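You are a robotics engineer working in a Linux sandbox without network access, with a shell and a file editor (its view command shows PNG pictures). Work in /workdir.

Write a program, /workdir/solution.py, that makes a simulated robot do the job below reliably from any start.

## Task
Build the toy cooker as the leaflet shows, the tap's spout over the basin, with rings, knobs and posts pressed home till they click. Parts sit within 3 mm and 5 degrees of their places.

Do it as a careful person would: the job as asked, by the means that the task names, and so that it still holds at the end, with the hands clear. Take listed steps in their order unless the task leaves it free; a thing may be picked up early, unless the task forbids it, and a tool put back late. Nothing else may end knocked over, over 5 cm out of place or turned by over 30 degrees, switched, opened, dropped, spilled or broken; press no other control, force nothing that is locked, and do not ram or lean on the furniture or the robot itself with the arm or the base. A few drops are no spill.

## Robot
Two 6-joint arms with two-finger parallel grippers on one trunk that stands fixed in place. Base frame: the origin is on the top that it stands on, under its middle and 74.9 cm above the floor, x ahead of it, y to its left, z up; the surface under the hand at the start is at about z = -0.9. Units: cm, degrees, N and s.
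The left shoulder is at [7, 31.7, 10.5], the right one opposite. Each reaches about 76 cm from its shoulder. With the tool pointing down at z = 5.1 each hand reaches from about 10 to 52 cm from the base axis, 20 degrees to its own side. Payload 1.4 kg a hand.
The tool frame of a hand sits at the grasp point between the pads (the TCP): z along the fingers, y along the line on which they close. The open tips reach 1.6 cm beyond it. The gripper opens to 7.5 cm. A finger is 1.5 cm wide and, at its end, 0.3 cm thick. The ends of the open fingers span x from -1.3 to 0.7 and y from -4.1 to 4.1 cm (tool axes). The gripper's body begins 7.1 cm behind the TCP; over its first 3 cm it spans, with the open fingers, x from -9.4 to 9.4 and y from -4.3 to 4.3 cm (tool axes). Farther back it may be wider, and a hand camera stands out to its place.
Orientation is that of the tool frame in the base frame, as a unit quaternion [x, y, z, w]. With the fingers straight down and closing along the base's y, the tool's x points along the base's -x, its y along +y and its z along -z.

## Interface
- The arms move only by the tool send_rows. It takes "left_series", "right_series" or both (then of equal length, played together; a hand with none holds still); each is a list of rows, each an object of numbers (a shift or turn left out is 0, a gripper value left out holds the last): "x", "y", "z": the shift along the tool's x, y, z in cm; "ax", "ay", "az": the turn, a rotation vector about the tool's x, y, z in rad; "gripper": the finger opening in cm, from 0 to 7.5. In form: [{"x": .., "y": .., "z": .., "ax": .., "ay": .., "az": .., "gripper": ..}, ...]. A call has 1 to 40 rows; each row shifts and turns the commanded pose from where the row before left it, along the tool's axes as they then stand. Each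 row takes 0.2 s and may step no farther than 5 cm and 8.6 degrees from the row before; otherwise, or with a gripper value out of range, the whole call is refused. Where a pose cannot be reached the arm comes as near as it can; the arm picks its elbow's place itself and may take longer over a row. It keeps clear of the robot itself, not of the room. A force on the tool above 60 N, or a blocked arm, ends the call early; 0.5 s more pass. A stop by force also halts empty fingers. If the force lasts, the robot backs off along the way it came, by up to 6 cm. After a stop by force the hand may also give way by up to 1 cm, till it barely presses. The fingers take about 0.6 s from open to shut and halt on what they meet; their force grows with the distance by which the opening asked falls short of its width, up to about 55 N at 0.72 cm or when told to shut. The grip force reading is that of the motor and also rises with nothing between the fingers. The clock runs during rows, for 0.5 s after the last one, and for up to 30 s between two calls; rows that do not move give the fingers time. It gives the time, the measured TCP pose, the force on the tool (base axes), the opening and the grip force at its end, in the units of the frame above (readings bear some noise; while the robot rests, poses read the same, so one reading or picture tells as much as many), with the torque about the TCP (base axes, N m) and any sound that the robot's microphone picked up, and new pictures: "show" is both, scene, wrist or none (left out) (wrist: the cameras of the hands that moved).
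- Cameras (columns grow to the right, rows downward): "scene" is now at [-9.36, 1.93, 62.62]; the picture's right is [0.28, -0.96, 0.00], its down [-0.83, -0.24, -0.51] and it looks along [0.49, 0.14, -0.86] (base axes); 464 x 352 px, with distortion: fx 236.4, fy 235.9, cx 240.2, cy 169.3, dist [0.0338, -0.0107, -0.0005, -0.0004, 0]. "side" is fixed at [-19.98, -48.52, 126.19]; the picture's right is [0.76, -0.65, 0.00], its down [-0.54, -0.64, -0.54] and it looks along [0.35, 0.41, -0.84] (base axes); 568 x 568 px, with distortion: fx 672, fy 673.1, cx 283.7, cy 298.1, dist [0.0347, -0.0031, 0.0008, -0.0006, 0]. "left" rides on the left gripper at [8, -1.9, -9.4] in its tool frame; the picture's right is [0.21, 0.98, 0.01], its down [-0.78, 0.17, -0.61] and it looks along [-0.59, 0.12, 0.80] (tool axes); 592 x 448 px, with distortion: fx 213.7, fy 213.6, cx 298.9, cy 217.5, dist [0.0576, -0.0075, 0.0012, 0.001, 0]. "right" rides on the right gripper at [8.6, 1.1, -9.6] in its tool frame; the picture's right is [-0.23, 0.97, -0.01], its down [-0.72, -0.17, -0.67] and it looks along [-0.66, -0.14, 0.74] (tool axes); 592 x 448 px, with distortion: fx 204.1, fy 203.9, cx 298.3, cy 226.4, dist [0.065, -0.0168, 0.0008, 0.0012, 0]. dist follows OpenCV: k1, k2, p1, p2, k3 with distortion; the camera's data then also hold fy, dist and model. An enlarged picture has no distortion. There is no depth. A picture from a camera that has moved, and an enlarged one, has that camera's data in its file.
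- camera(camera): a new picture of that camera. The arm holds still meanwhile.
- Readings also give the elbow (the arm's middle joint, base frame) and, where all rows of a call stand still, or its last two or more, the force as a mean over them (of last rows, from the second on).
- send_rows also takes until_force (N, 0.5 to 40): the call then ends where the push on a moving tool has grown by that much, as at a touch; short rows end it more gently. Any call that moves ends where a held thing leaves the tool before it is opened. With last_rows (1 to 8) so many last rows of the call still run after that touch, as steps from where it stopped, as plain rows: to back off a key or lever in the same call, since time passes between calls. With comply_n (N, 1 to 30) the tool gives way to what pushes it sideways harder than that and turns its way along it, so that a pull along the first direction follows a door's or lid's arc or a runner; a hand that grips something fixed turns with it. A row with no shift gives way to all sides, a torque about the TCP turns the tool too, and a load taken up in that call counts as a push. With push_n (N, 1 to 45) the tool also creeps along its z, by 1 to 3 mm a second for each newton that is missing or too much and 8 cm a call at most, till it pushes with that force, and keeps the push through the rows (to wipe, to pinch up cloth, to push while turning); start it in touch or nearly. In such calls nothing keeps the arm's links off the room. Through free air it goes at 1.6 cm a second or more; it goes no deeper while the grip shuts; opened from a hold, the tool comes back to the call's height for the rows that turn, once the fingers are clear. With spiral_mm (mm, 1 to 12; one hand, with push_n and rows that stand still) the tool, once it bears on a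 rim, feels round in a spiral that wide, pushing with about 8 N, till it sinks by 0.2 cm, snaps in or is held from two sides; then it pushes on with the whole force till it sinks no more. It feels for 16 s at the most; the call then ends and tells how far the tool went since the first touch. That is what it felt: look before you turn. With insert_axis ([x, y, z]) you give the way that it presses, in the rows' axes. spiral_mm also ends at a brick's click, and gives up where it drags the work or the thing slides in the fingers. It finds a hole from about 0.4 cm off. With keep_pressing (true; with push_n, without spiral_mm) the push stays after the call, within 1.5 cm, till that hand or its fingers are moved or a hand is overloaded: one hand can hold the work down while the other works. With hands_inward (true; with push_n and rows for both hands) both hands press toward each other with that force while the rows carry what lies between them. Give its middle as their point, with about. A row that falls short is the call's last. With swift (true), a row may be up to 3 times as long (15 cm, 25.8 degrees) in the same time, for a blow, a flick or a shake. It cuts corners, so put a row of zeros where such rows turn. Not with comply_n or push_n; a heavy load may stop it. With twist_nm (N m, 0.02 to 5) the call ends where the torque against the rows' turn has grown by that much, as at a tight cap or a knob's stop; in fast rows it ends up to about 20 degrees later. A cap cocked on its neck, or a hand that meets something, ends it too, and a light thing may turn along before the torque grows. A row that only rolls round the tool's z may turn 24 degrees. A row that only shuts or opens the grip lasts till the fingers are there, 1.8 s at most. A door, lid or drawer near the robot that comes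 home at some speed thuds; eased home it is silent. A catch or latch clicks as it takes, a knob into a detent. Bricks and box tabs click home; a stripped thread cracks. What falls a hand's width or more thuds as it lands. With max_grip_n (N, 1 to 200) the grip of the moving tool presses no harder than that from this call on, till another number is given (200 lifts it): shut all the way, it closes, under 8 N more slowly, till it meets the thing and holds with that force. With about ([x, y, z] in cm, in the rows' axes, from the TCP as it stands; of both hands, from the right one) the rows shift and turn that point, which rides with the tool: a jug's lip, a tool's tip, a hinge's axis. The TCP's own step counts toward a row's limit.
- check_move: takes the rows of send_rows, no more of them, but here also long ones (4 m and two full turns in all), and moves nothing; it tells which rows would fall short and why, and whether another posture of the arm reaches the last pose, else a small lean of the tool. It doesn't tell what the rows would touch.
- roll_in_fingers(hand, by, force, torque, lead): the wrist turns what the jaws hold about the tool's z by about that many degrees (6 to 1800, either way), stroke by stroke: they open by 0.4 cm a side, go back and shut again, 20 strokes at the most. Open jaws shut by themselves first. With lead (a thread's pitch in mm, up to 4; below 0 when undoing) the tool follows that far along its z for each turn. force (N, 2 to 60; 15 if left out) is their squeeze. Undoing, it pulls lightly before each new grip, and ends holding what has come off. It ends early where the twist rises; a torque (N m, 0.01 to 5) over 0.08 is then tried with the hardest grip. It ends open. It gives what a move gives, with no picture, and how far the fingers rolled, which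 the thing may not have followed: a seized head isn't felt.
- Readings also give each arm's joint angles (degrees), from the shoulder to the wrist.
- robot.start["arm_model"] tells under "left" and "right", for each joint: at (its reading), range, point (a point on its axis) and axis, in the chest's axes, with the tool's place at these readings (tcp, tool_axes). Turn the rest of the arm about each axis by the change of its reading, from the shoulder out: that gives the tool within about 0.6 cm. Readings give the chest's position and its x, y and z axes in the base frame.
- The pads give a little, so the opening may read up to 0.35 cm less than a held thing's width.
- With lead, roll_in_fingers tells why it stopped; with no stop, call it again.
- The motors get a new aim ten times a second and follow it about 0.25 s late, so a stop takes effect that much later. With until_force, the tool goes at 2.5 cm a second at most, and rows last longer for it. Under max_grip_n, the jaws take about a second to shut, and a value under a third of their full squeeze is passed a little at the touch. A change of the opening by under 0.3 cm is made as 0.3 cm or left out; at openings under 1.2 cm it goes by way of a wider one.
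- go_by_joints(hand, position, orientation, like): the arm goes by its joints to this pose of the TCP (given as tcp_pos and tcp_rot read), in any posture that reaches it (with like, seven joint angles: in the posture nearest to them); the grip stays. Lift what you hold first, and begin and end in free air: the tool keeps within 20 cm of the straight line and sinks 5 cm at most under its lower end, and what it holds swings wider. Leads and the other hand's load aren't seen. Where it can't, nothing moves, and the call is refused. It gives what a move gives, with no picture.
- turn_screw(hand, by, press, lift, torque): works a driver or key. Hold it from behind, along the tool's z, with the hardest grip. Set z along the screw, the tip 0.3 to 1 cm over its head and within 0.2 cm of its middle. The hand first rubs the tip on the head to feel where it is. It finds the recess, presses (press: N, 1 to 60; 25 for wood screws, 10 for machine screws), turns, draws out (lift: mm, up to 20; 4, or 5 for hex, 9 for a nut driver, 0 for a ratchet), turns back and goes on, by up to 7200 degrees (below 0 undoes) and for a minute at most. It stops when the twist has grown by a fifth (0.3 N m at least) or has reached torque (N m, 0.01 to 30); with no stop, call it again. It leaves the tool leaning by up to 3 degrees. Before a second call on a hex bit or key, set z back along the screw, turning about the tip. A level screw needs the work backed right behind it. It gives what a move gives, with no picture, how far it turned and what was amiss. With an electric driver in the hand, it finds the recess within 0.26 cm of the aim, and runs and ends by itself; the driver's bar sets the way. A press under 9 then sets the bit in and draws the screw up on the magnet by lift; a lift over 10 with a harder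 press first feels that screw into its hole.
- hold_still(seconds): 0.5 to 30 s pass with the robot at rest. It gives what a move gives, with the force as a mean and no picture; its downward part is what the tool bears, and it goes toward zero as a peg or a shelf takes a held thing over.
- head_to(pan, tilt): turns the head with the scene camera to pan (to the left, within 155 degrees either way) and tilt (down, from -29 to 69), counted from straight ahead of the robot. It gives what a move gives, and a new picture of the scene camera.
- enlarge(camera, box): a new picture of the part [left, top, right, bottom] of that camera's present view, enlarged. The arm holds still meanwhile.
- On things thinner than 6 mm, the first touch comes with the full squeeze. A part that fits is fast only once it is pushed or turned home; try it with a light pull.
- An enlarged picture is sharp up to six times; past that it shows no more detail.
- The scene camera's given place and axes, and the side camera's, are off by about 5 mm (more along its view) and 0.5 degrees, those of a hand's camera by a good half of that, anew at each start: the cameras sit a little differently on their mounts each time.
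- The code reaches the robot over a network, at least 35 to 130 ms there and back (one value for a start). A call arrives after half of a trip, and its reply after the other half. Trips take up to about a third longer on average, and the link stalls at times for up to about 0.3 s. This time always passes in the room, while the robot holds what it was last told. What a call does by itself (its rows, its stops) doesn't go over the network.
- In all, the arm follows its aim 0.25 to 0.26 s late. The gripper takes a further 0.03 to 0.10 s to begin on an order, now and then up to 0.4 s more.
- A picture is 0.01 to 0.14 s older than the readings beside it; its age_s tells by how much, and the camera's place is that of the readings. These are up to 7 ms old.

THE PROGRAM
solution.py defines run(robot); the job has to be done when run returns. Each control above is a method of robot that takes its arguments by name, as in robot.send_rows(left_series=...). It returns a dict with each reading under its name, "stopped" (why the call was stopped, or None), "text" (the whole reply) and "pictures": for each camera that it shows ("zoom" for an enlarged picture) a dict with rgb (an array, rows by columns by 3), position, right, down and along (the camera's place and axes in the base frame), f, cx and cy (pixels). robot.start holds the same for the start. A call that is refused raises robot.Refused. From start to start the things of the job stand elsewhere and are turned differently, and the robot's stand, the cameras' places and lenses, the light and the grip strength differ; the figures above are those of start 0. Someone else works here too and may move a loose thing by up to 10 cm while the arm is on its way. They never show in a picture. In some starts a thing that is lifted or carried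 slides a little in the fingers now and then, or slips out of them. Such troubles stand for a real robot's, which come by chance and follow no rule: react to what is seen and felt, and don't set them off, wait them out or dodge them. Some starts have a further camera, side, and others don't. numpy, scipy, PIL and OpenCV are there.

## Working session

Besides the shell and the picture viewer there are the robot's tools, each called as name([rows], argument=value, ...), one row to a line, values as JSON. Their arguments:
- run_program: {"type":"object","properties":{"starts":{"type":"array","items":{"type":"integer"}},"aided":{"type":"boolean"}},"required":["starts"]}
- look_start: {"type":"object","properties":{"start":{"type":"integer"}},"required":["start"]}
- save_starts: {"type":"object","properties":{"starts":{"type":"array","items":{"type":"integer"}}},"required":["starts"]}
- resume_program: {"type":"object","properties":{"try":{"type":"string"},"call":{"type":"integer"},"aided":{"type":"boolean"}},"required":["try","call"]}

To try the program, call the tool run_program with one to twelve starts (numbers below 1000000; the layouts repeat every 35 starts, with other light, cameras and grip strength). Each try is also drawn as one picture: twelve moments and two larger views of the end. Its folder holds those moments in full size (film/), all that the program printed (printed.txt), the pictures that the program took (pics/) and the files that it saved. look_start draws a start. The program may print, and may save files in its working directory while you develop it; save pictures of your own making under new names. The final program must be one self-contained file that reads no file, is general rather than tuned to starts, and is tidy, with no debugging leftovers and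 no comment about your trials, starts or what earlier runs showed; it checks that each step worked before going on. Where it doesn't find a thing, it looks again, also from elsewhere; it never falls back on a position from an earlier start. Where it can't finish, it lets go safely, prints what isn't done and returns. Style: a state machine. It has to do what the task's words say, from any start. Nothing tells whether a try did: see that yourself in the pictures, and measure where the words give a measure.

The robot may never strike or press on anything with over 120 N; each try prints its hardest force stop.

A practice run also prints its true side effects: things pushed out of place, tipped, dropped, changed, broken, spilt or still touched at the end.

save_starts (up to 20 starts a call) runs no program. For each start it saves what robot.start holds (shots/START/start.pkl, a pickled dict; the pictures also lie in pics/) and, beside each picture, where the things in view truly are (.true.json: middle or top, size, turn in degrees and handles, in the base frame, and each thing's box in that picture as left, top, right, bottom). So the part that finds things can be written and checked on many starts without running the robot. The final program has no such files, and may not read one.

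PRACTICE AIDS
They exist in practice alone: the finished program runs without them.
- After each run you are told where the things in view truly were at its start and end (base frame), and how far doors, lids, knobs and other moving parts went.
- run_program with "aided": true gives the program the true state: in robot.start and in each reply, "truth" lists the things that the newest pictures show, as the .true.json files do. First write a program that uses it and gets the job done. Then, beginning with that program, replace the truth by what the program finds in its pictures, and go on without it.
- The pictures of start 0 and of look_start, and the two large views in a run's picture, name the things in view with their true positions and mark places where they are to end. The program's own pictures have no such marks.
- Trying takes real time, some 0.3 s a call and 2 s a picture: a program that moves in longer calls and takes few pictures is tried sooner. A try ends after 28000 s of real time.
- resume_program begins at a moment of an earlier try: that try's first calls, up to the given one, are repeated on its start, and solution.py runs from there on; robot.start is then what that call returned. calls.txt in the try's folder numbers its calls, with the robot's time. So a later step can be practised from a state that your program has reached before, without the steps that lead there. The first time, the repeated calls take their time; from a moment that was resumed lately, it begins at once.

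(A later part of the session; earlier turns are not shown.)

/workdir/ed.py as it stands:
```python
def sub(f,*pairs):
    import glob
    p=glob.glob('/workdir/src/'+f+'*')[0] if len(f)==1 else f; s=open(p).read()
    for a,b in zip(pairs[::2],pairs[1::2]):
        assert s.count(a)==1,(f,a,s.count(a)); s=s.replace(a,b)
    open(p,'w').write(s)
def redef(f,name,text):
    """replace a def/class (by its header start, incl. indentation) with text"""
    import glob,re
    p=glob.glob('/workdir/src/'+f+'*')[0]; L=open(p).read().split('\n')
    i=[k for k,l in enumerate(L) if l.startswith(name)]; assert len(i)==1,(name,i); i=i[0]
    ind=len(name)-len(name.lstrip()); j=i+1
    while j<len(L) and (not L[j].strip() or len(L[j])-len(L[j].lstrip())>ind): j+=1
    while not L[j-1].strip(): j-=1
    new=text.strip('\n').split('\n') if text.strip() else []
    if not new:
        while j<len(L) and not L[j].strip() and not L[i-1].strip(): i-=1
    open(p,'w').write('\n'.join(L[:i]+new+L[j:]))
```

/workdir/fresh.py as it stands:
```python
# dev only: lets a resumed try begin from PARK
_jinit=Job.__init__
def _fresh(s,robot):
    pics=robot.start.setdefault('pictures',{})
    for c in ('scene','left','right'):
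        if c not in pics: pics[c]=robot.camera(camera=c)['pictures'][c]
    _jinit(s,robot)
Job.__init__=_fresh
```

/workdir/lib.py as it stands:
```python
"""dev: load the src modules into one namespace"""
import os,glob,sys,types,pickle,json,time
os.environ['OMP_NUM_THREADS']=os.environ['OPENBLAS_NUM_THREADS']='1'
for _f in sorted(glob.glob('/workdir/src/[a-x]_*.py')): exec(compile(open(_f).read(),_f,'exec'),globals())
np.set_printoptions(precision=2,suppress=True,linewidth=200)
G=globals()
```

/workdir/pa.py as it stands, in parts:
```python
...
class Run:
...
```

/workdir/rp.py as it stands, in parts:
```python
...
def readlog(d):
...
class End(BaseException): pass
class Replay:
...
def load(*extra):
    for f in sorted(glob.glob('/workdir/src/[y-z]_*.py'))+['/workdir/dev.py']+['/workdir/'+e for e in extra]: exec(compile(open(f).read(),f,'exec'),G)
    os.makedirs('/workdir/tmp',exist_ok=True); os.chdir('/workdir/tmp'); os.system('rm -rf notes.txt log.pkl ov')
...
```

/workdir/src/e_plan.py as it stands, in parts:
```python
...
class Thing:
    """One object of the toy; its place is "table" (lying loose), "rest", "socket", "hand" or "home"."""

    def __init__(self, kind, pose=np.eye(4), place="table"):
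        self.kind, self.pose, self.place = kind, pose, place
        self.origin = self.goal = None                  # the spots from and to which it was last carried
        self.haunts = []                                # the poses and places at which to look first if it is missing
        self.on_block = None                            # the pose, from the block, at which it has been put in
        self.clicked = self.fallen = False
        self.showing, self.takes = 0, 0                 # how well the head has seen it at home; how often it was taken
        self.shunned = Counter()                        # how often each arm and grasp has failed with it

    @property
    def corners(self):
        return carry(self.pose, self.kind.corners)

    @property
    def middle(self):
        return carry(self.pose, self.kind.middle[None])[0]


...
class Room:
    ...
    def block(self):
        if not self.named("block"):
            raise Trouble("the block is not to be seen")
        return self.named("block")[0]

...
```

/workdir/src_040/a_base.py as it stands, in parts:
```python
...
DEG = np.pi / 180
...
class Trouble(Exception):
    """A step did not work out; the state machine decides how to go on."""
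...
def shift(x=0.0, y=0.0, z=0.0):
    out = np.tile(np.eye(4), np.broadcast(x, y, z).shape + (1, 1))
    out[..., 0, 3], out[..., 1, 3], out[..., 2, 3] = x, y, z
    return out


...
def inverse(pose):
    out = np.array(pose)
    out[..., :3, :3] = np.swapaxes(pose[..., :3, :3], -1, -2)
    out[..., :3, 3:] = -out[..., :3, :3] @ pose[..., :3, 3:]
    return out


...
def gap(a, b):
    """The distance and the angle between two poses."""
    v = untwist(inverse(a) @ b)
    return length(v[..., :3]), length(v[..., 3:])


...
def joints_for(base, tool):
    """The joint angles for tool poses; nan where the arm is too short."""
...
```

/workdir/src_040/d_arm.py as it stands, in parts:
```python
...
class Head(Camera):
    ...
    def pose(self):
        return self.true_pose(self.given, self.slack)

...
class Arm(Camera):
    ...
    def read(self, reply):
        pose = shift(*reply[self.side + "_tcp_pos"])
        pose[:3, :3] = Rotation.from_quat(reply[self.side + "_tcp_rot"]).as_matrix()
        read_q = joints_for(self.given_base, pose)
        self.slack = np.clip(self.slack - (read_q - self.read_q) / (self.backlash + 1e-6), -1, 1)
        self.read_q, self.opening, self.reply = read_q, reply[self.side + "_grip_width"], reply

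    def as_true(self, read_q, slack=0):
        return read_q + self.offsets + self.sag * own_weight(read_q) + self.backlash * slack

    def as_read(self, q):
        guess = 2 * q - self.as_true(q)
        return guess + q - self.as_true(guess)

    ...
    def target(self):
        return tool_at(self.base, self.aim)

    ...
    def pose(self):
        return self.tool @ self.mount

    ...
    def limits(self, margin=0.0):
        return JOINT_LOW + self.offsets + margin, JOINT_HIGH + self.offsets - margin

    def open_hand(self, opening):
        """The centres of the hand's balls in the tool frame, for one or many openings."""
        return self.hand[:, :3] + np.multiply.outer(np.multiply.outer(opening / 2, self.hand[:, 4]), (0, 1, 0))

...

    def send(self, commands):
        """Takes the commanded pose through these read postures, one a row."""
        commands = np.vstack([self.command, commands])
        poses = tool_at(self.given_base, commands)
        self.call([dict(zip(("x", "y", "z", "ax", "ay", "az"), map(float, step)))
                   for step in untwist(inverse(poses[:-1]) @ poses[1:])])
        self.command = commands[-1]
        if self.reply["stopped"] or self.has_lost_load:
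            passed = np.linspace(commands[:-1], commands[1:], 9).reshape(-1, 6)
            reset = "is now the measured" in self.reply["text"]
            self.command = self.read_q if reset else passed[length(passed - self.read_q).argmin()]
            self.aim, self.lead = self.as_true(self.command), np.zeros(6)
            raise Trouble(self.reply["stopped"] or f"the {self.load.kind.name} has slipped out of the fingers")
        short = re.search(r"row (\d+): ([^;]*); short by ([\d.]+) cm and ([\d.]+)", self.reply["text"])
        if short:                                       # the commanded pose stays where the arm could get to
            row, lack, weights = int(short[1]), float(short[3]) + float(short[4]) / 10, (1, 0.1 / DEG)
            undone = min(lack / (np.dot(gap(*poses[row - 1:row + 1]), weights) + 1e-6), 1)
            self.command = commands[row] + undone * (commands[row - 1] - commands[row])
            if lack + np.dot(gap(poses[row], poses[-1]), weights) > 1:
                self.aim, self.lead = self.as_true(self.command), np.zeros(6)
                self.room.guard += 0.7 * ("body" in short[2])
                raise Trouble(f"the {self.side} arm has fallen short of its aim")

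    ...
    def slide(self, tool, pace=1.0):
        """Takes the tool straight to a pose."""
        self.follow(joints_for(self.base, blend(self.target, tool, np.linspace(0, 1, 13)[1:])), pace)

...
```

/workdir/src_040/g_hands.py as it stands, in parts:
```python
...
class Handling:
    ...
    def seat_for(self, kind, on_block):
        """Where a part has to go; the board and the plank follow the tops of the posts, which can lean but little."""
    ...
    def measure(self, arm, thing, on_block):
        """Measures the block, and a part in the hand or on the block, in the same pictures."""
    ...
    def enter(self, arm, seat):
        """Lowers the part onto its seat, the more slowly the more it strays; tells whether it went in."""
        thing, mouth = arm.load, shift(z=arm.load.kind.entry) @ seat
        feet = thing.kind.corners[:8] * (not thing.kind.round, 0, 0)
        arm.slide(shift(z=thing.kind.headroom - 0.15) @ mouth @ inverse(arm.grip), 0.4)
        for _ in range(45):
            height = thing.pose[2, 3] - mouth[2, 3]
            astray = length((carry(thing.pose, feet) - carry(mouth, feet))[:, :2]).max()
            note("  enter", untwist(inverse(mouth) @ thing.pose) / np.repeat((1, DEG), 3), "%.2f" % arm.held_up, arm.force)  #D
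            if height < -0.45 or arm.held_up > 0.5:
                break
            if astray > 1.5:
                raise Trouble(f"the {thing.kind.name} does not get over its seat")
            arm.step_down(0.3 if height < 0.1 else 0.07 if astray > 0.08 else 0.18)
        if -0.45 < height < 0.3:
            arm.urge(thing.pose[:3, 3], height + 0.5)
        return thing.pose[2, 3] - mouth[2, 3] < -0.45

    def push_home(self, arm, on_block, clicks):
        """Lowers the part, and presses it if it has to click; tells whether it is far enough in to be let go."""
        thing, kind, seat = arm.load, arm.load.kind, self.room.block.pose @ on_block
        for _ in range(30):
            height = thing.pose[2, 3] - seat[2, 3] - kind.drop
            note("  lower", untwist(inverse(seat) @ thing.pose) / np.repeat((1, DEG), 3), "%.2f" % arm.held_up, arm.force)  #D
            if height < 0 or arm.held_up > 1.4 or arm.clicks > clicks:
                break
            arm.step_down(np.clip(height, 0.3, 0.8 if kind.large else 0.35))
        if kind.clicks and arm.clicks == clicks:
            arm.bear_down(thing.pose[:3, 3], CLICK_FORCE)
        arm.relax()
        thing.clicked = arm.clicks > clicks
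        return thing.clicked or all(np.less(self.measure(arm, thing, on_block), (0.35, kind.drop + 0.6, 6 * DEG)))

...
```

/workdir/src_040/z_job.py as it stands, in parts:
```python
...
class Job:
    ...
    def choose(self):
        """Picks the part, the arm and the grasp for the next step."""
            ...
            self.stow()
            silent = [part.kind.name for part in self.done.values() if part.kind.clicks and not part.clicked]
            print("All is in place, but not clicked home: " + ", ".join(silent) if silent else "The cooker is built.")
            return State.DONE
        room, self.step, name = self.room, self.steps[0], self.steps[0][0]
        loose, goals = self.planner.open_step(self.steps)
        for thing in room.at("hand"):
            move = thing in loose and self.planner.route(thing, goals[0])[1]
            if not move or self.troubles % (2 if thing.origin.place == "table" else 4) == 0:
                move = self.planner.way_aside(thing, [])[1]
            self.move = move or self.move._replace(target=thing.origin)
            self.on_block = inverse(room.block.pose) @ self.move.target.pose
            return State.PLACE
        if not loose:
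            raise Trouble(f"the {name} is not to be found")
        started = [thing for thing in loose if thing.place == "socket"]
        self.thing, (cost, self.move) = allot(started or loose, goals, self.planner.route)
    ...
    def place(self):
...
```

```bash
cd /workdir; grep -n "basin" runs/041_start275/notes.txt | grep -v review | cut -c1-170 | head -14; awk '/CHOSE post/{f=1} f' runs/041_start275/notes.txt | grep -v "  enter\|  lower\|review\|  push\|  urge\|== \(SURVEY\|REVIEW\|ARRANGE\)" | cut -c1-210 | head -100
```

```text
51:[85 30]   look basin [13.62 -7.2 ] 0.60
52:[85 30] FOUND basin [13.22 -6.57  2.2 ] 0.60 [-0.97  0.    0.26] table
58:[86 97] CHOSE basin 8.4 right 14 table tilt 90
60:[89 97] locate basin q 0.66 c 0.81 [-0.09  0.08  0.05 -0.    0.    0.4 ] ['0.66']
61:[93 97] locate basin q 0.63 c 0.47 [-0.01 -0.01  0.02 -0.   -0.   -0.11] ['0.63']
71:[118 98] confirm basin 0.04
72:[121 98]   recall basin 0.09
73:[122 100]   look basin [ 13.62 -12.43] 0.80
74:[122 100] FOUND basin [ 13.65 -12.32   0.93] 0.80 [0. 0. 1.] table
78:[122 140] CHOSE basin 1.0 left 1 home tilt 8
80:[125 141] locate basin q 0.80 c 1.00 [-0.08 -0.14 -0.15  0.    0.    0.  ] ['0.80']
81:[129 141] locate basin q 0.79 c 0.81 [ 0.06  0.01 -0.01  0.    0.    0.  ] ['0.79']
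105:[169 143] SEATED basin 0.03 -0.03 0.4 False
[560 172] CHOSE post 2.3 left 64 home tilt 32
[560 172] == TAKE
[565 173] locate post q 0.86 c 0.99 [ 0.04 -0.03 -0.01 -0.03 -0.16 -0.14] ['0.64', '0.86', '0.60']
[571 174] locate post q 0.82 c 0.98 [ 0.12 -0.18 -0.03 -0.06 -0.03 -0.05] ['0.54', '0.82', '0.67']
[575 174] at grasp [-0.09 -0.06  0.11  0.09  0.09 -0.27]
[576 174] width 2.51 2.57 [-0.06 -0.07  0.15  0.09 -0.07 -0.04]
[580 175] rest stays 0.68 221 [-0.04  0.16 -0.03  0.04 -0.04 -0.22]
[580 175] == PLACE
[586 176] measure q 0.93 0.83 n 137 298 blk [ 0.05 -0.14  0.05 -0.    0.02 -0.09] part [-0.09  0.18 -0.25  0.95  0.29  0.16]
[590 177] measure q 0.88 0.86 n 119 292 blk [ 0.02  0.04  0.05  0.01  0.01 -0.01] part [ 0.02  0.04 -0.02 -0.16 -0.09  0.03]
[613 177] HEARD snap
[617 177] == CHECK
[620 178] measure q 0.87 0.78 n 127 292 blk [-0.04  0.06  0.01 -0.    0.02  0.11] part [-0.03  0.11 -0.11 -0.08  0.06  0.56]
[620 178] SEATED post 0.01 -0.11 0.5 True
[625 179] == CHOOSE
[625 179] CHOSE post 1.1 left 58 home tilt 18
[625 179] == TAKE
[631 179] locate post q 0.72 c 1.00 [-0.   -0.04  0.    0.21 -0.08  0.43] ['0.70', '0.72']
[637 180] locate post q 0.76 c 1.00 [-0.01  0.   -0.02  0.04 -0.06 -0.03] ['0.65', '0.76']
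[638 180] at grasp [-0.05  0.06 -0.02  0.16 -0.19 -0.14]
[639 180] width 2.51 2.57 [-0.03  0.07  0.07  0.13 -0.08 -0.36]
[643 181] rest stays 0.78 210 [ 0.02  0.06 -0.02 -0.01 -0.05 -0.1 ]
[643 181] == PLACE
[649 182] measure q 0.89 0.83 n 160 276 blk [-0.02 -0.09 -0.09 -0.02  0.01 -0.13] part [-0.02  0.    0.01  0.2   0.5   0.68]
[653 183] measure q 0.86 0.81 n 147 273 blk [ 0.02  0.04 -0.   -0.01  0.    0.06] part [ 0.06  0.02  0.04  0.03 -0.01  0.13]
[674 183] HEARD snap
[678 183] == CHECK
[681 184] measure q 0.85 0.75 n 160 314 blk [ 0.01  0.03  0.01 -0.02  0.05 -0.04] part [ 0.02  0.02 -0.01  0.07  0.08  0.58]
[681 184] SEATED post 0.01 -0.03 0.6 True
[686 185] == CHOOSE
[686 185] CHOSE board 4.1 left 129 home tilt 41
[686 185] == TAKE
[692 185] locate board q 0.86 c 0.39 [ 0.01  0.1   0.12 -0.11  0.03  0.02] ['0.86']
[698 186] locate board q 0.84 c 0.25 [ 0.01 -0.08  0.04 -0.02  0.01 -0.06] ['0.84']
[701 186] at grasp [-0.01 -0.01  0.02  0.2  -0.07  0.14]
[702 186] width 0.6 0.64 [-0.01 -0.01  0.05  0.23  0.2   0.04]
[706 186] rest stays 0.78 169 [0.04 0.29 0.06 0.01 0.03 0.19]
[706 186] == PLACE
[713 187] measure q 0.85 0.72 n 232 181 blk [ 0.11  0.04  0.06  0.08 -0.02  0.12] part [-0.14 -0.04 -0.09 -0.09  0.35  0.  ]
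[717 188] measure q 0.82 0.71 n 272 191 blk [-0.05 -0.07  0.01 -0.04 -0.02 -0.19] part [-0.08 -0.03 -0.03 -0.    0.15  0.02]
[757 189] measure q 0.82 0.79 n 161 88 blk [-0.    0.09 -0.05  0.04  0.    0.04] part [-0.01 -0.01 -0.08 -0.05  0.33  0.12]
[765 190] measure q 0.81 0.73 n 246 196 blk [ 0.02 -0.02  0.02  0.02 -0.01  0.14] part [ 0.03 -0.01  0.06  0.1  -0.42 -0.29]
[802 191] measure q 0.82 0.57 n 250 170 blk [ 0.16 -0.02 -0.01  0.01  0.01  0.4 ] part [ 0.34  0.23  0.29  2.63 -5.89  1.09]
[802 192] measure q 0.84 0.66 n 244 177 blk [ 0.16 -0.02 -0.01  0.    0.01  0.4 ] part [ 0.45  0.26  0.34  4.72 -9.46  0.87]
[811 193] measure q 0.87 0.71 n 269 215 blk [0.05 0.04 0.03 0.13 0.05 0.23] part [-0.07 -0.04  0.11  0.18 -0.   -0.3 ]
[826 194] measure q 0.85 0.72 n 280 218 blk [ 0.02 -0.03 -0.05  0.06  0.06 -0.04] part [ 0.03 -0.04  0.07 -0.36  0.06 -0.26]
[840 195] measure q 0.84 0.72 n 282 215 blk [-0.   -0.05  0.05  0.11  0.04 -0.21] part [-0.07 -0.02  0.08  0.68 -0.29  0.09]
[856 196] measure q 0.88 0.77 n 283 218 blk [-0.03 -0.01 -0.04  0.01  0.01  0.04] part [-0.22 -0.16 -0.36 -1.47  3.28 -0.25]
[885 197] measure q 0.85 0.73 n 245 216 blk [ 0.01  0.07  0.03 -0.03 -0.04  0.07] part [-0.03  0.   -0.11 -0.29  0.67  0.1 ]
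[920 198] measure q 0.25 0.54 n 239 167 blk [ 0.04 -0.33 -0.04 -0.1  -0.05  1.79] part [ 0.    0.09  0.03  1.43 -2.07  1.  ]
[920 199] measure q 0.81 0.73 n 249 184 blk [ 2.11  0.78 -0.02 -0.04 -0.1   1.98] part [ 0.17  0.18  0.25  2.97 -4.95  0.9 ]
[924 199] TROUBLE the board does not go in
[924 199] == RECOVER
[933 199] == CHOOSE
[933 199] == PLACE
[939 200] measure q 0.83 0.70 n 155 156 blk [ 0.14 -0.08  0.02 -0.02 -0.03 -0.05] part [ 0.09 -0.04  0.07  0.01 -0.93 -0.51]
[943 201] measure q 0.82 0.75 n 157 200 blk [-0.1  -0.04  0.06  0.03  0.02 -0.07] part [-0.04  0.01  0.05 -0.03  0.11 -0.06]
[944 201] TROUBLE the board does not get over its seat
[944 201] == RECOVER
[953 201] == CHOOSE
[953 201] == PLACE
[960 202] measure q 0.83 0.70 n 154 161 blk [ 0.03  0.04 -0.02 -0.03 -0.04  0.  ] part [ 0.01  0.01  0.02  0.21 -0.22 -0.03]
[964 203] measure q 0.82 0.79 n 155 202 blk [-0.06 -0.17  0.02 -0.03  0.03 -0.1 ] part [-0.   -0.01 -0.   -0.19  0.2  -0.02]
[965 203] TROUBLE the board does not get over its seat
[965 203] == RECOVER
[974 203] == CHOOSE
[974 203] == PLACE
[981 204] measure q 0.83 0.74 n 155 168 blk [ 0.04  0.09 -0.02 -0.01 -0.04  0.06] part [-0.11 -0.13 -0.2  -0.86  1.83 -0.29]
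[985 205] measure q 0.78 0.76 n 236 204 blk [-0.02  0.02 -0.01  0.03  0.03  0.03] part [-0.01 -0.02 -0.09 -0.24  0.52 -0.06]
[986 205] TROUBLE the board does not get over its seat
[986 205] == RECOVER
[995 205] == CHOOSE
[995 205] == PLACE
[1009 206] confirm rest 0.52
[1010 206] == CHOOSE
[1010 206] CHOSE board 7.1 left 138 home tilt 48
[1010 206] == TAKE
[1016 206] locate board q 0.83 c 0.23 [ 0.08  0.12  0.03 -0.05 -0.01  0.04] ['0.83']
[1022 207] locate board q 0.80 c 0.79 [-0.04 -0.03  0.01 -0.03 -0.    0.08] ['0.80']
[1026 207] at grasp [-0.06 -0.06  0.02  0.    0.09 -0.19]
[1027 207] width 0.6 0.64 [-0.06 -0.02  0.03 -0.09  0.06 -0.16]
[1031 207] rest stays 0.78 137 [-0.03  0.03 -0.03  0.02  0.01 -0.1 ]
[1031 207] == PLACE
[1039 208] measure q 0.79 0.72 n 199 173 blk [ 0.07  0.06 -0.02 -0.06 -0.05  0.23] part [ 0.05  0.   -0.08 -1.01  2.64  0.03]
[1043 209] measure q 0.75 0.74 n 185 181 blk [-0.03  0.    0.03  0.02 -0.01 -0.02] part [ 0.01  0.01 -0.05 -0.28  0.51 -0.04]
[1062 210] measure q 0.77 0.72 n 183 183 blk [ 0.03 -0.01 -0.01 -0.04 -0.03  0.04] part [ 0.01  0.02 -0.01 -0.02  0.02  0.09]
[1098 211] measure q 0.82 0.70 n 240 184 blk [ 0.41 -0.09 -0.04 -0.05 -0.03  1.95] part [ 0.22  0.17  0.04  2.2  -3.77  0.57]
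[1106 212] measure q 0.82 0.68 n 255 207 blk [ 0.12 -0.04 -0.01 -0.04 -0.03  0.02] part [-0.02  0.   -0.05 -0.26  0.16 -0.34]
[1143 213] measure q 0.85 0.75 n 149 81 blk [-0.03  0.08  0.   -0.05  0.06 -0.05] part [ 0.03  0.01 -0.06  0.07 -0.38  0.08]
[1145 214] == CHECK
[1148 214] measure q 0.81 0.50 n 164 31 blk [ 0.02 -0.11 -0.01  0.06  0.02 -0.19] part [ 0.01 -0.14  0.01  0.36  0.27 -0.03]
[1148 215] measure q 0.81 0.52 n 164 31 blk [ 0.02 -0.1  -0.01  0.06  0.02 -0.19] part [ 0.01 -0.15 -0.02  0.51  0.19  0.02]
[1148 215] SEATED board 0.02 0.04 0.4 False
[1153 215] == CHOOSE
[1153 217] CHOSE plank 7.5 right 80 table tilt 0
[1153 217] == TAKE
[1157 218] locate plank q 0.74 c 0.97 [ 0.13 -0.11 -0.14  0.    0.   -0.05] ['0.74']
[1162 218] locate plank q 0.76 c 0.75 [0.03 0.04 0.03 0.   0.   0.03] ['0.76']
[1166 218] at grasp [-0.03 -0.03  0.05 -0.21  0.27  0.01]
[1167 218] width 4.25 4.29 [-0.13 -0.11  0.09 -0.   -0.    0.  ]
```

```bash
cd /workdir; awk -F'[][ ]' '$2>=713 && $2<=812' runs/041_start275/notes.txt | cut -c1-150
```

```text
[713 187] measure q 0.85 0.72 n 232 181 blk [ 0.11  0.04  0.06  0.08 -0.02  0.12] part [-0.14 -0.04 -0.09 -0.09  0.35  0.  ]
[717 188] measure q 0.82 0.71 n 272 191 blk [-0.05 -0.07  0.01 -0.04 -0.02 -0.19] part [-0.08 -0.03 -0.03 -0.    0.15  0.02]
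[718 188]   enter [ 0.05 -0.07  2.05  0.51  0.52  0.23] -0.19 [ 0.5 -0.5 -0.2]
[719 188]   enter [ 0.07  0.02  2.08  0.11  0.03 -0.03] -0.12 [-0.3  1.2 -1.9]
[720 188]   enter [ 0.04  0.03  1.98 -0.16 -0.08 -0.05] -0.04 [ 1.  -1.8  0.2]
[721 188]   enter [-0.05  0.04  1.76 -0.1   0.07  0.05] -0.07 [ 1.4 -1.1  1.3]
[722 188]   enter [0.02 0.01 1.56 0.06 0.05 0.23] -0.09 [ 0.5 -0.6 -0.7]
[723 188]   enter [0.01 0.01 1.27 0.21 0.02 0.16] -0.21 [ 1.4 -0.7  0.3]
[724 188]   enter [ 0.   -0.09  1.25 -0.3  -0.17 -0.03] -0.06 [ 1.5 -0.7  0. ]
[725 188]   enter [-0.04 -0.11  1.07 -0.23 -0.03 -0.19] -0.16 [ 0.9 -1.3 -1. ]
[726 188]   enter [ 0.01  0.14  1.    0.28 -0.15  0.05] -0.16 [ 1.3 -2.1  0.8]
[727 188]   enter [-0.02  0.08  1.    0.25 -0.03 -0.06] -0.09 [-0.2  0.3 -2.5]
[728 188]   enter [ 0.02 -0.02  1.01 -0.01 -0.11  0.04] -0.01 [-0.8  0.5 -2.4]
[729 188]   enter [-0.03 -0.03  0.76  0.13  0.11 -0.01] -0.07 [ 1.5 -1.  -1.2]
[730 188]   enter [ 0.04 -0.14  0.69 -0.26 -0.17 -0.18] 0.03 [ 1.7 -2.8  2.7]
[731 188]   enter [-0.03 -0.    0.54  0.02  0.04 -0.06] -0.04 [-1.4  1.5 -3.7]
[732 188]   enter [-0.05  0.08  0.24  0.29  0.16  0.  ] -0.16 [ 1.6 -1.6  1.1]
[733 188]   enter [-0.08  0.03  0.26  0.03  0.13 -0.05] -0.07 [-0.1 -0.8 -0.8]
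[734 188]   enter [ 0.05 -0.04  0.21 -0.08  0.07  0.09] -0.05 [ 0.1 -1.4 -0.7]
[735 188]   enter [-0.02  0.09 -0.01 -0.06  0.07  0.07] -0.09 [ 1.  -0.7 -0.4]
[736 188]   enter [ 0.02  0.03 -0.1  -0.19 -0.05  0.03] 0.12 [ 1.5 -3.3  3.2]
[737 188]   enter [ 0.04 -0.   -0.19 -0.51 -0.21  0.02] 0.31 [-1.2 -0.4  1.7]
[738 188]   enter [ 0.01  0.07 -0.29 -0.2  -0.64 -0.08] 0.50 [-1.1 -1.4  3.3]
[739 188]   enter [ 0.03  0.05 -0.31 -0.29 -0.66  0.1 ] 0.78 [-2.1 -0.1  1.8]
[740 188]   urge 1.0 2.8 N [-0.18 -0.06  0.41] [-0.2  1.  -1.3]
[741 188]   lower [-0.17  0.07 10.28  0.91  0.72  0.  ] -0.23 [-0.7  1.  -2.7]
[742 188]   lower [-0.11  0.09  9.62  0.53  0.58  0.27] -0.10 [ 0.2 -4.7  2.1]
[743 188]   lower [-0.13  0.03  8.74 -0.2   0.1   0.05] -0.20 [ 2.1 -2.3  1.2]
[744 188]   lower [-0.1   0.06  7.92  0.05  0.18  0.17] -0.22 [-0.8 -1.1 -0.3]
[745 188]   lower [-0.13  0.03  7.18  0.12  0.28  0.09] -0.15 [ 0.1 -0.2 -0.6]
[746 188]   lower [-0.07  0.11  6.23 -0.19 -0.15  0.06] -0.32 [-3.8 -0.1 -3.7]
[747 188]   lower [-0.11  0.01  5.7  -0.12 -0.05 -0.16] -0.05 [-0.2  0.9  1.9]
[748 188]   lower [-0.08  0.05  4.74  0.36  0.16 -0.09] -0.20 [-2.   0.6 -0.8]
[749 188]   lower [-0.08  0.06  3.77  0.49  0.23  0.07] -0.36 [-1.2  0.2 -1.1]
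[750 188]   lower [-0.07  0.05  2.93  0.14  0.03  0.06] -0.41 [-1.5 -1.4  0.6]
[751 188]   lower [-0.09  0.07  2.17  0.06  0.27  0.14] -0.36 [-0.8 -0.6  0.8]
[752 188]   lower [-0.06  0.07  1.52 -0.12  0.1   0.14] -0.45 [-0.3 -1.2 -0.5]
[757 189] measure q 0.82 0.79 n 161 88 blk [-0.    0.09 -0.05  0.04  0.    0.04] part [-0.01 -0.01 -0.08 -0.05  0.33  0.12]
[765 190] measure q 0.81 0.73 n 246 196 blk [ 0.02 -0.02  0.02  0.02 -0.01  0.14] part [ 0.03 -0.01  0.06  0.1  -0.42 -0.29]
[766 190]   enter [-0.49  0.19  1.73  0.99  1.25 -0.41] -0.49 [ 0.9 -2.  -0.7]
[767 190]   enter [-0.22  0.03  1.68  0.4   0.53 -0.12] -0.49 [ 0.5 -0.2 -0.1]
[768 190]   enter [ 0.01 -0.12  1.61 -0.19 -0.12  0.08] -0.52 [ 0.6 -1.9  0.1]
[769 190]   enter [ 0.09 -0.15  1.56 -0.41 -0.26  0.08] -0.51 [ 0.8 -1.2  0. ]
[770 190]   enter [ 0.05  0.06  1.56  0.05  0.01 -0.01] -0.43 [ 1.6 -0.2  0. ]
[771 190]   enter [0.02 0.15 1.42 0.33 0.14 0.14] -0.48 [ 1.4 -0.4  0. ]
[772 190]   enter [ 0.    0.06  1.41  0.12  0.14 -0.02] -0.42 [ 1.  -0.6 -0.7]
[773 190]   enter [ 0.02  0.16  1.06 -0.07 -0.15  0.03] -0.61 [-1.9  3.1 -5.9]
[774 190]   enter [-0.06  0.06  1.05 -0.15 -0.13 -0.02] -0.55 [ 0.2  0.8 -1.7]
[775 190]   enter [-0.03 -0.    0.93  0.06  0.04  0.09] -0.59 [-1.9  1.9 -4.9]
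[776 190]   enter [ 0.   -0.17  0.93 -0.27 -0.03 -0.05] -0.41 [-0.1 -1.1 -0.9]
[777 190]   enter [ 0.04 -0.14  0.79 -0.08 -0.04 -0.04] -0.49 [ 0.5 -0.7 -0.5]
[778 190]   enter [-0.06  0.06  0.7   0.22  0.23  0.03] -0.49 [-1.4  1.5 -3.5]
[779 190]   enter [ 0.05 -0.05  0.72  0.    0.07 -0.17] -0.41 [ 1.4 -3.3  1.1]
[780 190]   enter [ 0.02 -0.    0.67  0.03  0.09 -0.17] -0.39 [ 1.4 -1.   0. ]
[781 190]   enter [-0.01  0.04  0.38  0.32  0.14 -0.11] -0.50 [ 1.3 -0.5  0. ]
[782 190]   enter [ 0.01  0.01  0.27  0.02 -0.05 -0.21] -0.44 [ 1.2 -0.8 -0.5]
[783 190]   enter [ 0.04 -0.03  0.1  -0.28 -0.14  0.21] -0.43 [-0.1  0.1  0.2]
[784 190]   enter [ 0.01  0.01 -0.14 -0.04 -0.31  0.28] -0.38 [1.4 0.  0.7]
[785 190]   enter [ 0.03  0.04 -0.22 -0.22 -0.54  0.04] -0.17 [ 0.5 -0.4  0. ]
[786 190]   enter [ 0.12  0.09 -0.25 -0.51 -0.76  0.08] 0.09 [-3.9 -0.5  1.5]
[787 190]   enter [ 0.1   0.11 -0.28 -0.39 -0.64  0.2 ] 0.37 [-4.7  0.   1.1]
[788 190]   enter [ 0.12  0.13 -0.31 -0.11 -0.56  0.23] 0.64 [-3.6 -0.1  2. ]
[789 190]   urge 1.0 2.9 N [-0.    0.09  0.7 ] [-2.1  0.5  2.5]
[790 190]   urge 1.6 4.6 N [-0.04 -0.04  0.59] [-3.9 -0.6  0.9]
[791 190]   urge 2.2 6.5 N [-0.27 -0.3   0.07] [-1.8 -0.5  3.1]
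[792 190]   lower [-0.56  0.14 10.23  0.64  1.6  -0.19] -0.05 [-2.6 -1.7  1.7]
[793 191]   lower [-0.51  0.19  9.96 -0.34  0.43 -0.08] 0.43 [-3.7 -1.7  3.8]
[794 191]   lower [-0.49  0.13  9.67 -0.92 -0.2  -0.29] 0.91 [-7.4 -3.4  7.6]
[795 191]   lower [-0.74  0.11  8.86 -0.34  0.66 -0.45] 0.94 [-13.3  -1.3   4. ]
[796 191]   lower [-0.81 -0.01  8.51 -0.57  1.09 -0.46] 1.41 [-13.1  -5.2  10.6]
[802 191] measure q 0.82 0.57 n 250 170 blk [ 0.16 -0.02 -0.01  0.01  0.01  0.4 ] part [ 0.34  0.23  0.29  2.63 -5.89  1.09]
[802 192] measure q 0.84 0.66 n 244 177 blk [ 0.16 -0.02 -0.01  0.    0.01  0.4 ] part [ 0.45  0.26  0.34  4.72 -9.46  0.87]
[811 193] measure q 0.87 0.71 n 269 215 blk [0.05 0.04 0.03 0.13 0.05 0.23] part [-0.07 -0.04  0.11  0.18 -0.   -0.3 ]
[812 193]   enter [ 0.41 -1.13  2.04 -1.37 -0.6  -0.43] -0.26 [-1.3  0.7 -3.3]
```

```bash
cd /workdir && awk -F'[][ ]' '($2>=812 && $2<=845)||($2>=939&&$2<=987)' runs/041_start275/notes.txt | grep -v "==\|review" | cut -c1-130; cat rp.py | head -50; ls runs/041_start275/ov | grep -E "^(757|765|802|811|943)"
```

```text
[812 193]   enter [ 0.41 -1.13  2.04 -1.37 -0.6  -0.43] -0.26 [-1.3  0.7 -3.3]
[813 193]   enter [ 0.6  -0.8   2.08 -1.24 -0.54 -0.14] -0.14 [ 0.5 -1.3 -0.8]
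[814 193]   enter [ 0.53 -0.6   2.09 -1.35 -0.85  0.15] -0.08 [ 1.9 -0.6 -0.8]
[815 193]   enter [ 0.5  -0.65  2.12 -1.35 -0.86  0.15] 0.02 [ 0.2  0.1 -1.6]
[816 193]   enter [ 0.52 -0.76  2.2  -1.48 -0.98  0.14] 0.17 [-0.8  0.1 -1.5]
[817 193]   enter [ 0.57 -0.84  2.32 -1.64 -1.09  0.1 ] 0.35 [-1.   0.5 -3.3]
[818 193]   enter [ 0.73 -1.01  2.48 -1.81 -1.19  0.13] 0.57 [-1.2 -0.5 -1.9]
[826 194] measure q 0.85 0.72 n 280 218 blk [ 0.02 -0.03 -0.05  0.06  0.06 -0.04] part [ 0.03 -0.04  0.07 -0.36  0.06 -0.26]
[827 194]   enter [ 0.59 -1.13  2.18 -1.68 -0.54 -0.39] -0.12 [ 2.6 -0.9  3.5]
[828 194]   enter [ 0.57 -0.96  2.12 -1.55 -0.72 -0.11] -0.11 [ 1.7 -0.1  1.4]
[829 194]   enter [ 0.5  -0.86  2.1  -1.44 -0.63 -0.1 ] -0.06 [ 1.1 -0.4 -0.3]
[830 194]   enter [ 0.61 -0.66  2.22 -1.26 -1.31  0.13] 0.10 [ 0.7 -0.1 -2.4]
[831 194]   enter [ 0.63 -0.83  2.49 -1.75 -1.46  0.07] 0.43 [ 2.5 -2.9  3. ]
[832 194]   enter [ 0.79 -1.11  2.55 -1.9  -1.53  0.1 ] 0.56 [-0.6  0.6 -2.6]
[840 195] measure q 0.84 0.72 n 282 215 blk [-0.   -0.05  0.05  0.11  0.04 -0.21] part [-0.07 -0.02  0.08  0.68 -0.29  0.09]
[841 195]   enter [ 0.45 -0.89  2.1  -1.4  -0.51  0.12] -0.19 [-0.7 -0.6 -0.5]
[842 195]   enter [ 0.41 -0.7   2.08 -1.18 -0.5  -0.39] -0.14 [ 2.  -1.4  1.6]
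[843 195]   enter [ 0.5  -0.56  2.1  -0.89 -0.68 -0.15] -0.06 [-1.3  0.4 -2.8]
[844 195]   enter [ 0.5  -0.58  2.12 -1.   -0.68 -0.02] 0.03 [ 1.4 -0.4 -1.1]
[845 195]   enter [ 0.48 -0.6   2.11 -1.08 -0.9  -0.02] 0.08 [ 1.9 -0.4  1.1]
[939 200] measure q 0.83 0.70 n 155 156 blk [ 0.14 -0.08  0.02 -0.02 -0.03 -0.05] part [ 0.09 -0.04  0.07  0.01 -0.93 -0.51]
[943 201] measure q 0.82 0.75 n 157 200 blk [-0.1  -0.04  0.06  0.03  0.02 -0.07] part [-0.04  0.01  0.05 -0.03  0.11 -0.06]
[944 201]   enter [ 1.63 -2.09  2.9  -3.79 -2.9  -0.51] 0.48 [ 1.5 -0.2  0.3]
[944 201] TROUBLE the board does not get over its seat
[960 202] measure q 0.83 0.70 n 154 161 blk [ 0.03  0.04 -0.02 -0.03 -0.04  0.  ] part [ 0.01  0.01  0.02  0.21 -0.22 -0.03]
[964 203] measure q 0.82 0.79 n 155 202 blk [-0.06 -0.17  0.02 -0.03  0.03 -0.1 ] part [-0.   -0.01 -0.   -0.19  0.2  -0.02]
[965 203]   enter [ 1.79 -1.8   2.78 -3.72 -2.83  0.45] 0.36 [ 0.6  0.4 -0.8]
[965 203] TROUBLE the board does not get over its seat
[981 204] measure q 0.83 0.74 n 155 168 blk [ 0.04  0.09 -0.02 -0.01 -0.04  0.06] part [-0.11 -0.13 -0.2  -0.86  1.83 -0.29]
[985 205] measure q 0.78 0.76 n 236 204 blk [-0.02  0.02 -0.01  0.03  0.03  0.03] part [-0.01 -0.02 -0.09 -0.24  0.52 -0.06]
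[986 205]   enter [ 0.8  -1.27  2.33 -1.99 -1.06 -0.13] 0.01 [-2.1  3.  -7.2]
[986 205] TROUBLE the board does not get over its seat
"""dev: replay a run's log through the current code. rp.py rundir [extra files]"""
from lib import *
def readlog(d):
    L=[]
    with open(d+'/log.pkl','rb') as f:
        while True:
            try: L.append(pickle.load(f))
            except EOFError: break
    by={}
    for f in sorted(glob.glob(d+'/pics/*.png'),key=lambda f:int(os.path.basename(f).split('_')[0])): by.setdefault(f.split('_')[-1][:-4],[]).append(f)
    for n,k,r in L:
        for c,p in r.get('pictures',{}).items():
            if by.get(c): p['file']=by[c].pop(0)
    return L
def withrgb(r):
    r=dict(r); r['pictures']={c:dict(p,rgb=cv2.imread(p['file'])[:,:,::-1].copy()) for c,p in r.get('pictures',{}).items()}; return r
class End(BaseException): pass
class Replay:
    class Refused(Exception): pass
    def __init__(s,d,upto=10**9): s.L=readlog(os.path.abspath(d))[:upto+1]; s.i=0; s.start=withrgb(s.L[0][2])
    def __getattr__(s,n):
        def f(**k):
            s.i+=1
            if s.i>=len(s.L) or s.L[s.i][0]!=n: raise End('%d %s vs %s'%(s.i,n,s.L[s.i][0] if s.i<len(s.L) else None))
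            return withrgb(s.L[s.i][2])
        return f
def load(*extra):
    for f in sorted(glob.glob('/workdir/src/[y-z]_*.py'))+['/workdir/dev.py']+['/workdir/'+e for e in extra]: exec(compile(open(f).read(),f,'exec'),G)
    os.makedirs('/workdir/tmp',exist_ok=True); os.chdir('/workdir/tmp'); os.system('rm -rf notes.txt log.pkl ov')
if __name__=='__main__':
    R=Replay(sys.argv[1]); load(*sys.argv[2:])
    try: G['run'](R)
    except End as e: print('END',e)
    print(open('notes.txt').read()[-3000:])
```

```bash
cd /workdir && ls runs/041_start275/pics | grep png | head -8 | tr '\n' ' '; ls runs/041_start275/ov | tail -75 | tr '\n' ' '; cat > rsn.py <<'E'
"""replay from a snapshot: replay(run, call, state) -> (job, robot)"""
from pa import *
def at(run,call,state):
    R=Run(run); rob=Replay(R.d); rob.i=call-R.base
    job=G['restore'](R.d+'/st/%04d_%s.pkl'%(call,state),rob); return job,rob
E
./py <<'E'
from rsn import *
job,rob=at('041_start275',706,'PLACE')
H=G['Handling']; m=H.measure
def mm(s,arm,thing,on):
    r=m(s,arm,thing,on); print(rob.i,np.array(r),G['untwist'](G['inverse'](s.seat_for(thing.kind,on))@thing.pose),'q',np.degrees(arm.read_q)); return r
H.measure=mm
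c=G['Arm'].call
def cc(s,rows,**k):
    c(s,rows,**k)
    if 750<=rob.i<=754: print(rob.i,G['untwist'](G['inverse'](job.room.block.pose@job.on_block)@s.load.pose),s.held_up,np.degrees(s.lead))
    if rob.i>815: raise End()
G['Arm'].call=cc
print(np.degrees(G['JOINT_LOW']),np.degrees(G['JOINT_HIGH']))
try: job.place()
except End as e: print('end',e)
E
```

```text
1023_left.png 1024_zoom.png 1025_scene.png 1026_zoom.png 1032_left.png 1033_zoom.png 1034_scene.png 1035_zoom.png 642_stays_1.jpg 646_measure1_0.jpg 646_measure1_1.jpg 646_measure1_2.jpg 651_measure1_0.jpg 651_measure1_1.jpg 651_measure1_2.jpg 679_measure1_0.jpg 679_measure1_1.jpg 679_measure1_2.jpg 689_locate_0.jpg 689_locate_1.jpg 689_locate_2.jpg 696_locate_0.jpg 696_locate_1.jpg 696_locate_2.jpg 705_stays_0.jpg 705_stays_1.jpg 711_measure1_0.jpg 711_measure1_1.jpg 711_measure1_2.jpg 715_measure1_0.jpg 715_measure1_1.jpg 715_measure1_2.jpg 755_measure1_0.jpg 755_measure1_1.jpg 755_measure1_2.jpg 763_measure1_0.jpg 763_measure1_1.jpg 763_measure1_2.jpg 799_measure1_0.jpg 799_measure1_1.jpg 799_measure1_2.jpg 799_measure4_0.jpg 799_measure4_1.jpg 799_measure4_2.jpg 808_measure1_0.jpg 808_measure1_1.jpg 808_measure1_2.jpg 824_measure1_0.jpg 824_measure1_1.jpg 824_measure1_2.jpg 838_measure1_0.jpg 838_measure1_1.jpg 838_measure1_2.jpg 854_measure1_0.jpg 854_measure1_1.jpg 854_measure1_2.jpg 883_measure1_0.jpg 883_measure1_1.jpg 883_measure1_2.jpg 918_measure1_0.jpg 918_measure1_1.jpg 918_measure1_2.jpg 918_measure4_0.jpg 918_measure4_1.jpg 918_measure4_2.jpg 937_measure1_0.jpg 937_measure1_1.jpg 937_measure1_2.jpg 941_measure1_0.jpg 941_measure1_1.jpg 941_measure1_2.jpg 958_measure1_0.jpg 958_measure1_1.jpg 958_measure1_2.jpg 962_measure1_0.jpg 962_measure1_1.jpg 962_measure1_2.jpg 979_measure1_0.jpg 979_measure1_1.jpg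 979_measure1_2.jpg 983_measure1_0.jpg 983_measure1_1.jpg 983_measure1_2.jpg [-148.  -88.    2.  -88.  -88. -118.] [148. 118. 175.  88.  88. 118.]
end 705 send_rows vs camera
```

```bash
cd /workdir && ./py <<'E'
from rsn import *
job,rob=at('041_start275',706,'PLACE'); rob.i=706
H=G['Handling']; m=H.measure
def mm(s,arm,thing,on):
    r=m(s,arm,thing,on); print(rob.i,np.array(r),G['untwist'](G['inverse'](s.seat_for(thing.kind,on))@thing.pose),'q',np.degrees(arm.read_q)); return r
H.measure=mm
c=G['Arm'].call
def cc(s,rows,**k):
    c(s,rows,**k)
    if 750<=rob.i<=754: print(rob.i,G['untwist'](G['inverse'](job.room.block.pose@job.on_block)@s.load.pose),s.held_up,np.degrees(s.lead))
    if rob.i>811: print(rob.i,np.degrees(s.as_read(s.aim)),np.degrees(s.read_q))
    if rob.i>815: raise End()
G['Arm'].call=cc
try: job.place()
except End as e: print('end',e)
print(open('notes.txt').read().split('\n')[0])
E
```

```text
713 [ 0.38 15.84  0.03] [-0.34 -0.17 15.84 -0.03 -0.   -0.01] q [-33.41  -2.55  68.23  86.56  34.26 -53.46]
717 [ 0.07 13.46  0.01] [ 0.06 -0.04 13.46  0.01  0.01  0.  ] q [-33.31  -3.13  74.71  82.63  34.99 -53.37]
750 [-0.07  0.05  2.93  0.    0.    0.  ] -1.2094221271319547 [ 0.52 -0.52  0.44 -2.81  0.66  0.37]
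751 [-0.09  0.07  2.18  0.    0.    0.  ] -1.157407065485497 [ 0.6  -0.9   0.85 -3.3   0.59  0.43]
752 [-0.06  0.07  1.52 -0.    0.    0.  ] -1.0173284996669665 [ 0.66 -0.93  0.89 -3.45  0.53  0.46]
753 [-0.25  0.14  1.25  0.    0.01 -0.  ] -0.706619194066441 [ 0.57 -0.97  1.01 -3.69  0.68  0.49]
754 [-0.28  0.11  1.11  0.    0.01 -0.  ] -0.39647285484423556 [0. 0. 0. 0. 0. 0.]
757 [0.35 1.08 0.02] [-0.35  0.03  1.08  0.01  0.01  0.  ] q [-33.78 -12.38 112.19  54.44  34.74 -53.76]
765 [ 0.43 13.15  0.02] [-0.42  0.09 13.15  0.01  0.02 -0.01] q [-33.59  -3.54  75.53  82.88  34.52 -53.41]
802 [0.4  9.09 0.17] [ 0.4   0.02  9.09 -0.02 -0.17  0.  ] q [-33.98  -9.95  92.48  71.4   33.74 -54.82]
811 [ 1.37 13.6   0.04] [ 0.49 -1.28 13.6  -0.04 -0.02 -0.01] q [-27.63   3.13  65.24  87.53  24.24 -50.8 ]
812 [-27.54   3.52  63.59  91.11  24.53 -50.72] [-27.71   3.26  65.57  88.09  24.3  -51.18]
813 [-27.35   3.14  64.68  90.53  24.61 -51.08] [-26.96   3.21  65.49  88.22  24.16 -50.7 ]
814 [-27.35   3.03  65.    90.33  24.61 -51.08] [-27.23   2.45  66.41  87.92  24.52 -51.11]
815 [-27.36   2.92  65.31  90.13  24.61 -51.08] [-27.35   2.56  66.2   88.06  24.57 -51.24]
816 [-27.36   2.8   65.63  89.93  24.61 -51.09] [-27.46   2.68  65.91  88.09  24.61 -51.33]
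end 
[-1 1] measure q 0.85 0.72 n 232 181 blk [ 0.11  0.04  0.06  0.08 -0.02  0.12] part [-0.14 -0.04 -0.09 -0.09  0.35  0.  ]
```

```bash
cd /workdir; ./py <<'E'
from pa import *
import re
load(); Rot=G['Rotation']; n=0
for d in sorted(glob.glob('/workdir/runs/03[36789]_*')):
    try: L=readlog(d)
    except Exception: continue
    prev='';name='';out=[]
    for l in open(d+'/notes.txt'):
        if 'CHOSE' in l: name=l.split()[3]
        if '  enter' in l and '  enter' not in prev and 'HEARD' not in prev:
            c=int(l[1:].split()[0])
            if c>=len(L) or L[c][0]!='send_rows': break
            side='left' if 'left_series' in L[c][1] else 'right'; r=L[c][2]
            p=G['shift'](*r[side+'_tcp_pos']); p[:3,:3]=Rot.from_quat(r[side+'_tcp_rot']).as_matrix()
            q=G['joints_for'](G['shift'](*G['ARM_BASES'][side]),p); sp=np.degrees(np.minimum(q-G['JOINT_LOW'],G['JOINT_HIGH']-q)); n+=1
            if sp.min()<1.5: print(d[-12:],c,name,sp.argmin(),'%.1f'%sp.min(),l.split('enter')[1].strip()[:50])
        prev=l
print(n)
E
```

```text
037_start234 831 board 3 0.9 [-0.02  0.25  1.95  0.07 -0.01  0.08] -0.12 [ 3.7 
762
```

```bash
cd /workdir && ./py <<'E'
from ed import *
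sub('d','''    def open_hand(self, opening):''','''    def reaches(self, tool):
        q, (low, high) = joints_for(self.base, tool), self.limits(-1.5 * DEG)
        return ((q > low) & (q < high)).all()

    def open_hand(self, opening):''',
'''    def send(self, commands):''','''    @property
    def load_has_turned(self):
        return gap(self.grip @ self.load.kind.grasps[self.grasp], np.eye(4))[1] > 7 * DEG

    def send(self, commands):''')
sub('g','''        arm.slide(shift(z=thing.kind.headroom - 0.15) @ mouth @ inverse(arm.grip), 0.4)
''','''        first = shift(z=thing.kind.headroom - 0.15) @ mouth @ inverse(arm.grip)
        if not arm.reaches(first):
            raise Trouble(f"the {thing.kind.name} cannot be put in as it lies in the fingers")
        arm.slide(first, 0.4)
''','''        return thing.clicked or all(np.less(self.measure(arm, thing, on_block), (0.35, kind.drop + 0.6, 6 * DEG)))''',
'''        most = 0.7 if kind.name == "board" else 0.35, kind.drop + 0.6, 6 * DEG          # the board has end play
        return thing.clicked or all(np.less(self.measure(arm, thing, on_block), most))''')
sub('z','''            if not move or self.troubles % (2 if thing.origin.place == "table" else 4) == 0:''',
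'''            if not move or move.arm.load_has_turned or self.troubles % (2 if thing.origin.place == "table" else 4) == 0:''')
E
./py <<'E'
from rsn import *
job,rob=at('041_start275',706,'PLACE'); rob.i=706
a=job.move.arm; print(np.degrees(a.offsets), np.degrees(a.as_true(np.radians([-27.5,3.5,63.6,88,24.5,-50.7]))))
job,rob=at('041_start275',933,'CHOOSE'); rob.i=933; a=job.move.arm
print(np.degrees(G['gap'](a.grip@a.load.kind.grasps[a.grasp],np.eye(4))[1]), job.choose(), job.move.target.place)
E
grep -n "DROP basin" -A12 runs/034_start201/notes.txt | cut -c1-120 | head -20; grep -n "DROP red knob" -A8 runs/034_start192/notes.txt | cut -c1-120; grep -n "DROP red knob" -A5 runs/034_start183/notes.txt | cut -c1-120
```

```text
[ 0.05  0.38 -0.23  2.62 -0.61  0.9 ] [-27.45   4.17  63.79  90.81  23.67 -49.8 ]
12.343310553391499 State.PLACE rest
71:[123 37] DROP basin 4 20 [ 45.81 -38.71   6.73]
72-[126 37] TROUBLE the basin has slipped out of the fingers
73-[126 37] == RECOVER
74-[131 37] == SURVEY
75-[136 38] confirm red knob 0.46
76-[137 38] confirm blue knob 0.62
77-[140 38]   look basin [ 36.99 -37.39] 0.52
78-[142 39]   look basin [60.65 52.11] 0.25
79-[144 39]   look basin [ 59.62 -73.4 ] 0.06
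80-[145 39]   look basin [ 80.19 -17.85] 0.05
81-[145 39] FOUND basin [ 37.57 -37.5 ] 0.52 [-0.  0. -1.]
82-[145 39] == REVIEW
83-[145 39] == ARRANGE
323:[517 80] DROP red knob 3 16 [ 23.52 -32.69   7.27]
324-[520 80] TROUBLE the red knob has slipped out of the fingers
325-[520 80] == RECOVER
326-[525 80] == SURVEY
327-[530 80] confirm red knob 0.58
328-[533 81]   look red knob [ 27.94 -35.5 ] 0.53
329-[534 81]   look red knob [ 77.37 -60.22] 0.18
330-[536 82]   look red knob [ 69.13 -73.95] 0.17
331-[537 82]   look red knob [ 73.71 -64.79] 0.14
250:[372 173] DROP red knob 6 12 [31.21  0.16 12.05]
251-[373 173] HEARD thud
252-[375 173] TROUBLE the red knob has slipped out of the fingers
253-[375 173] == RECOVER
254-[380 173] == SURVEY
255-[385 173] confirm red knob 0.68
```

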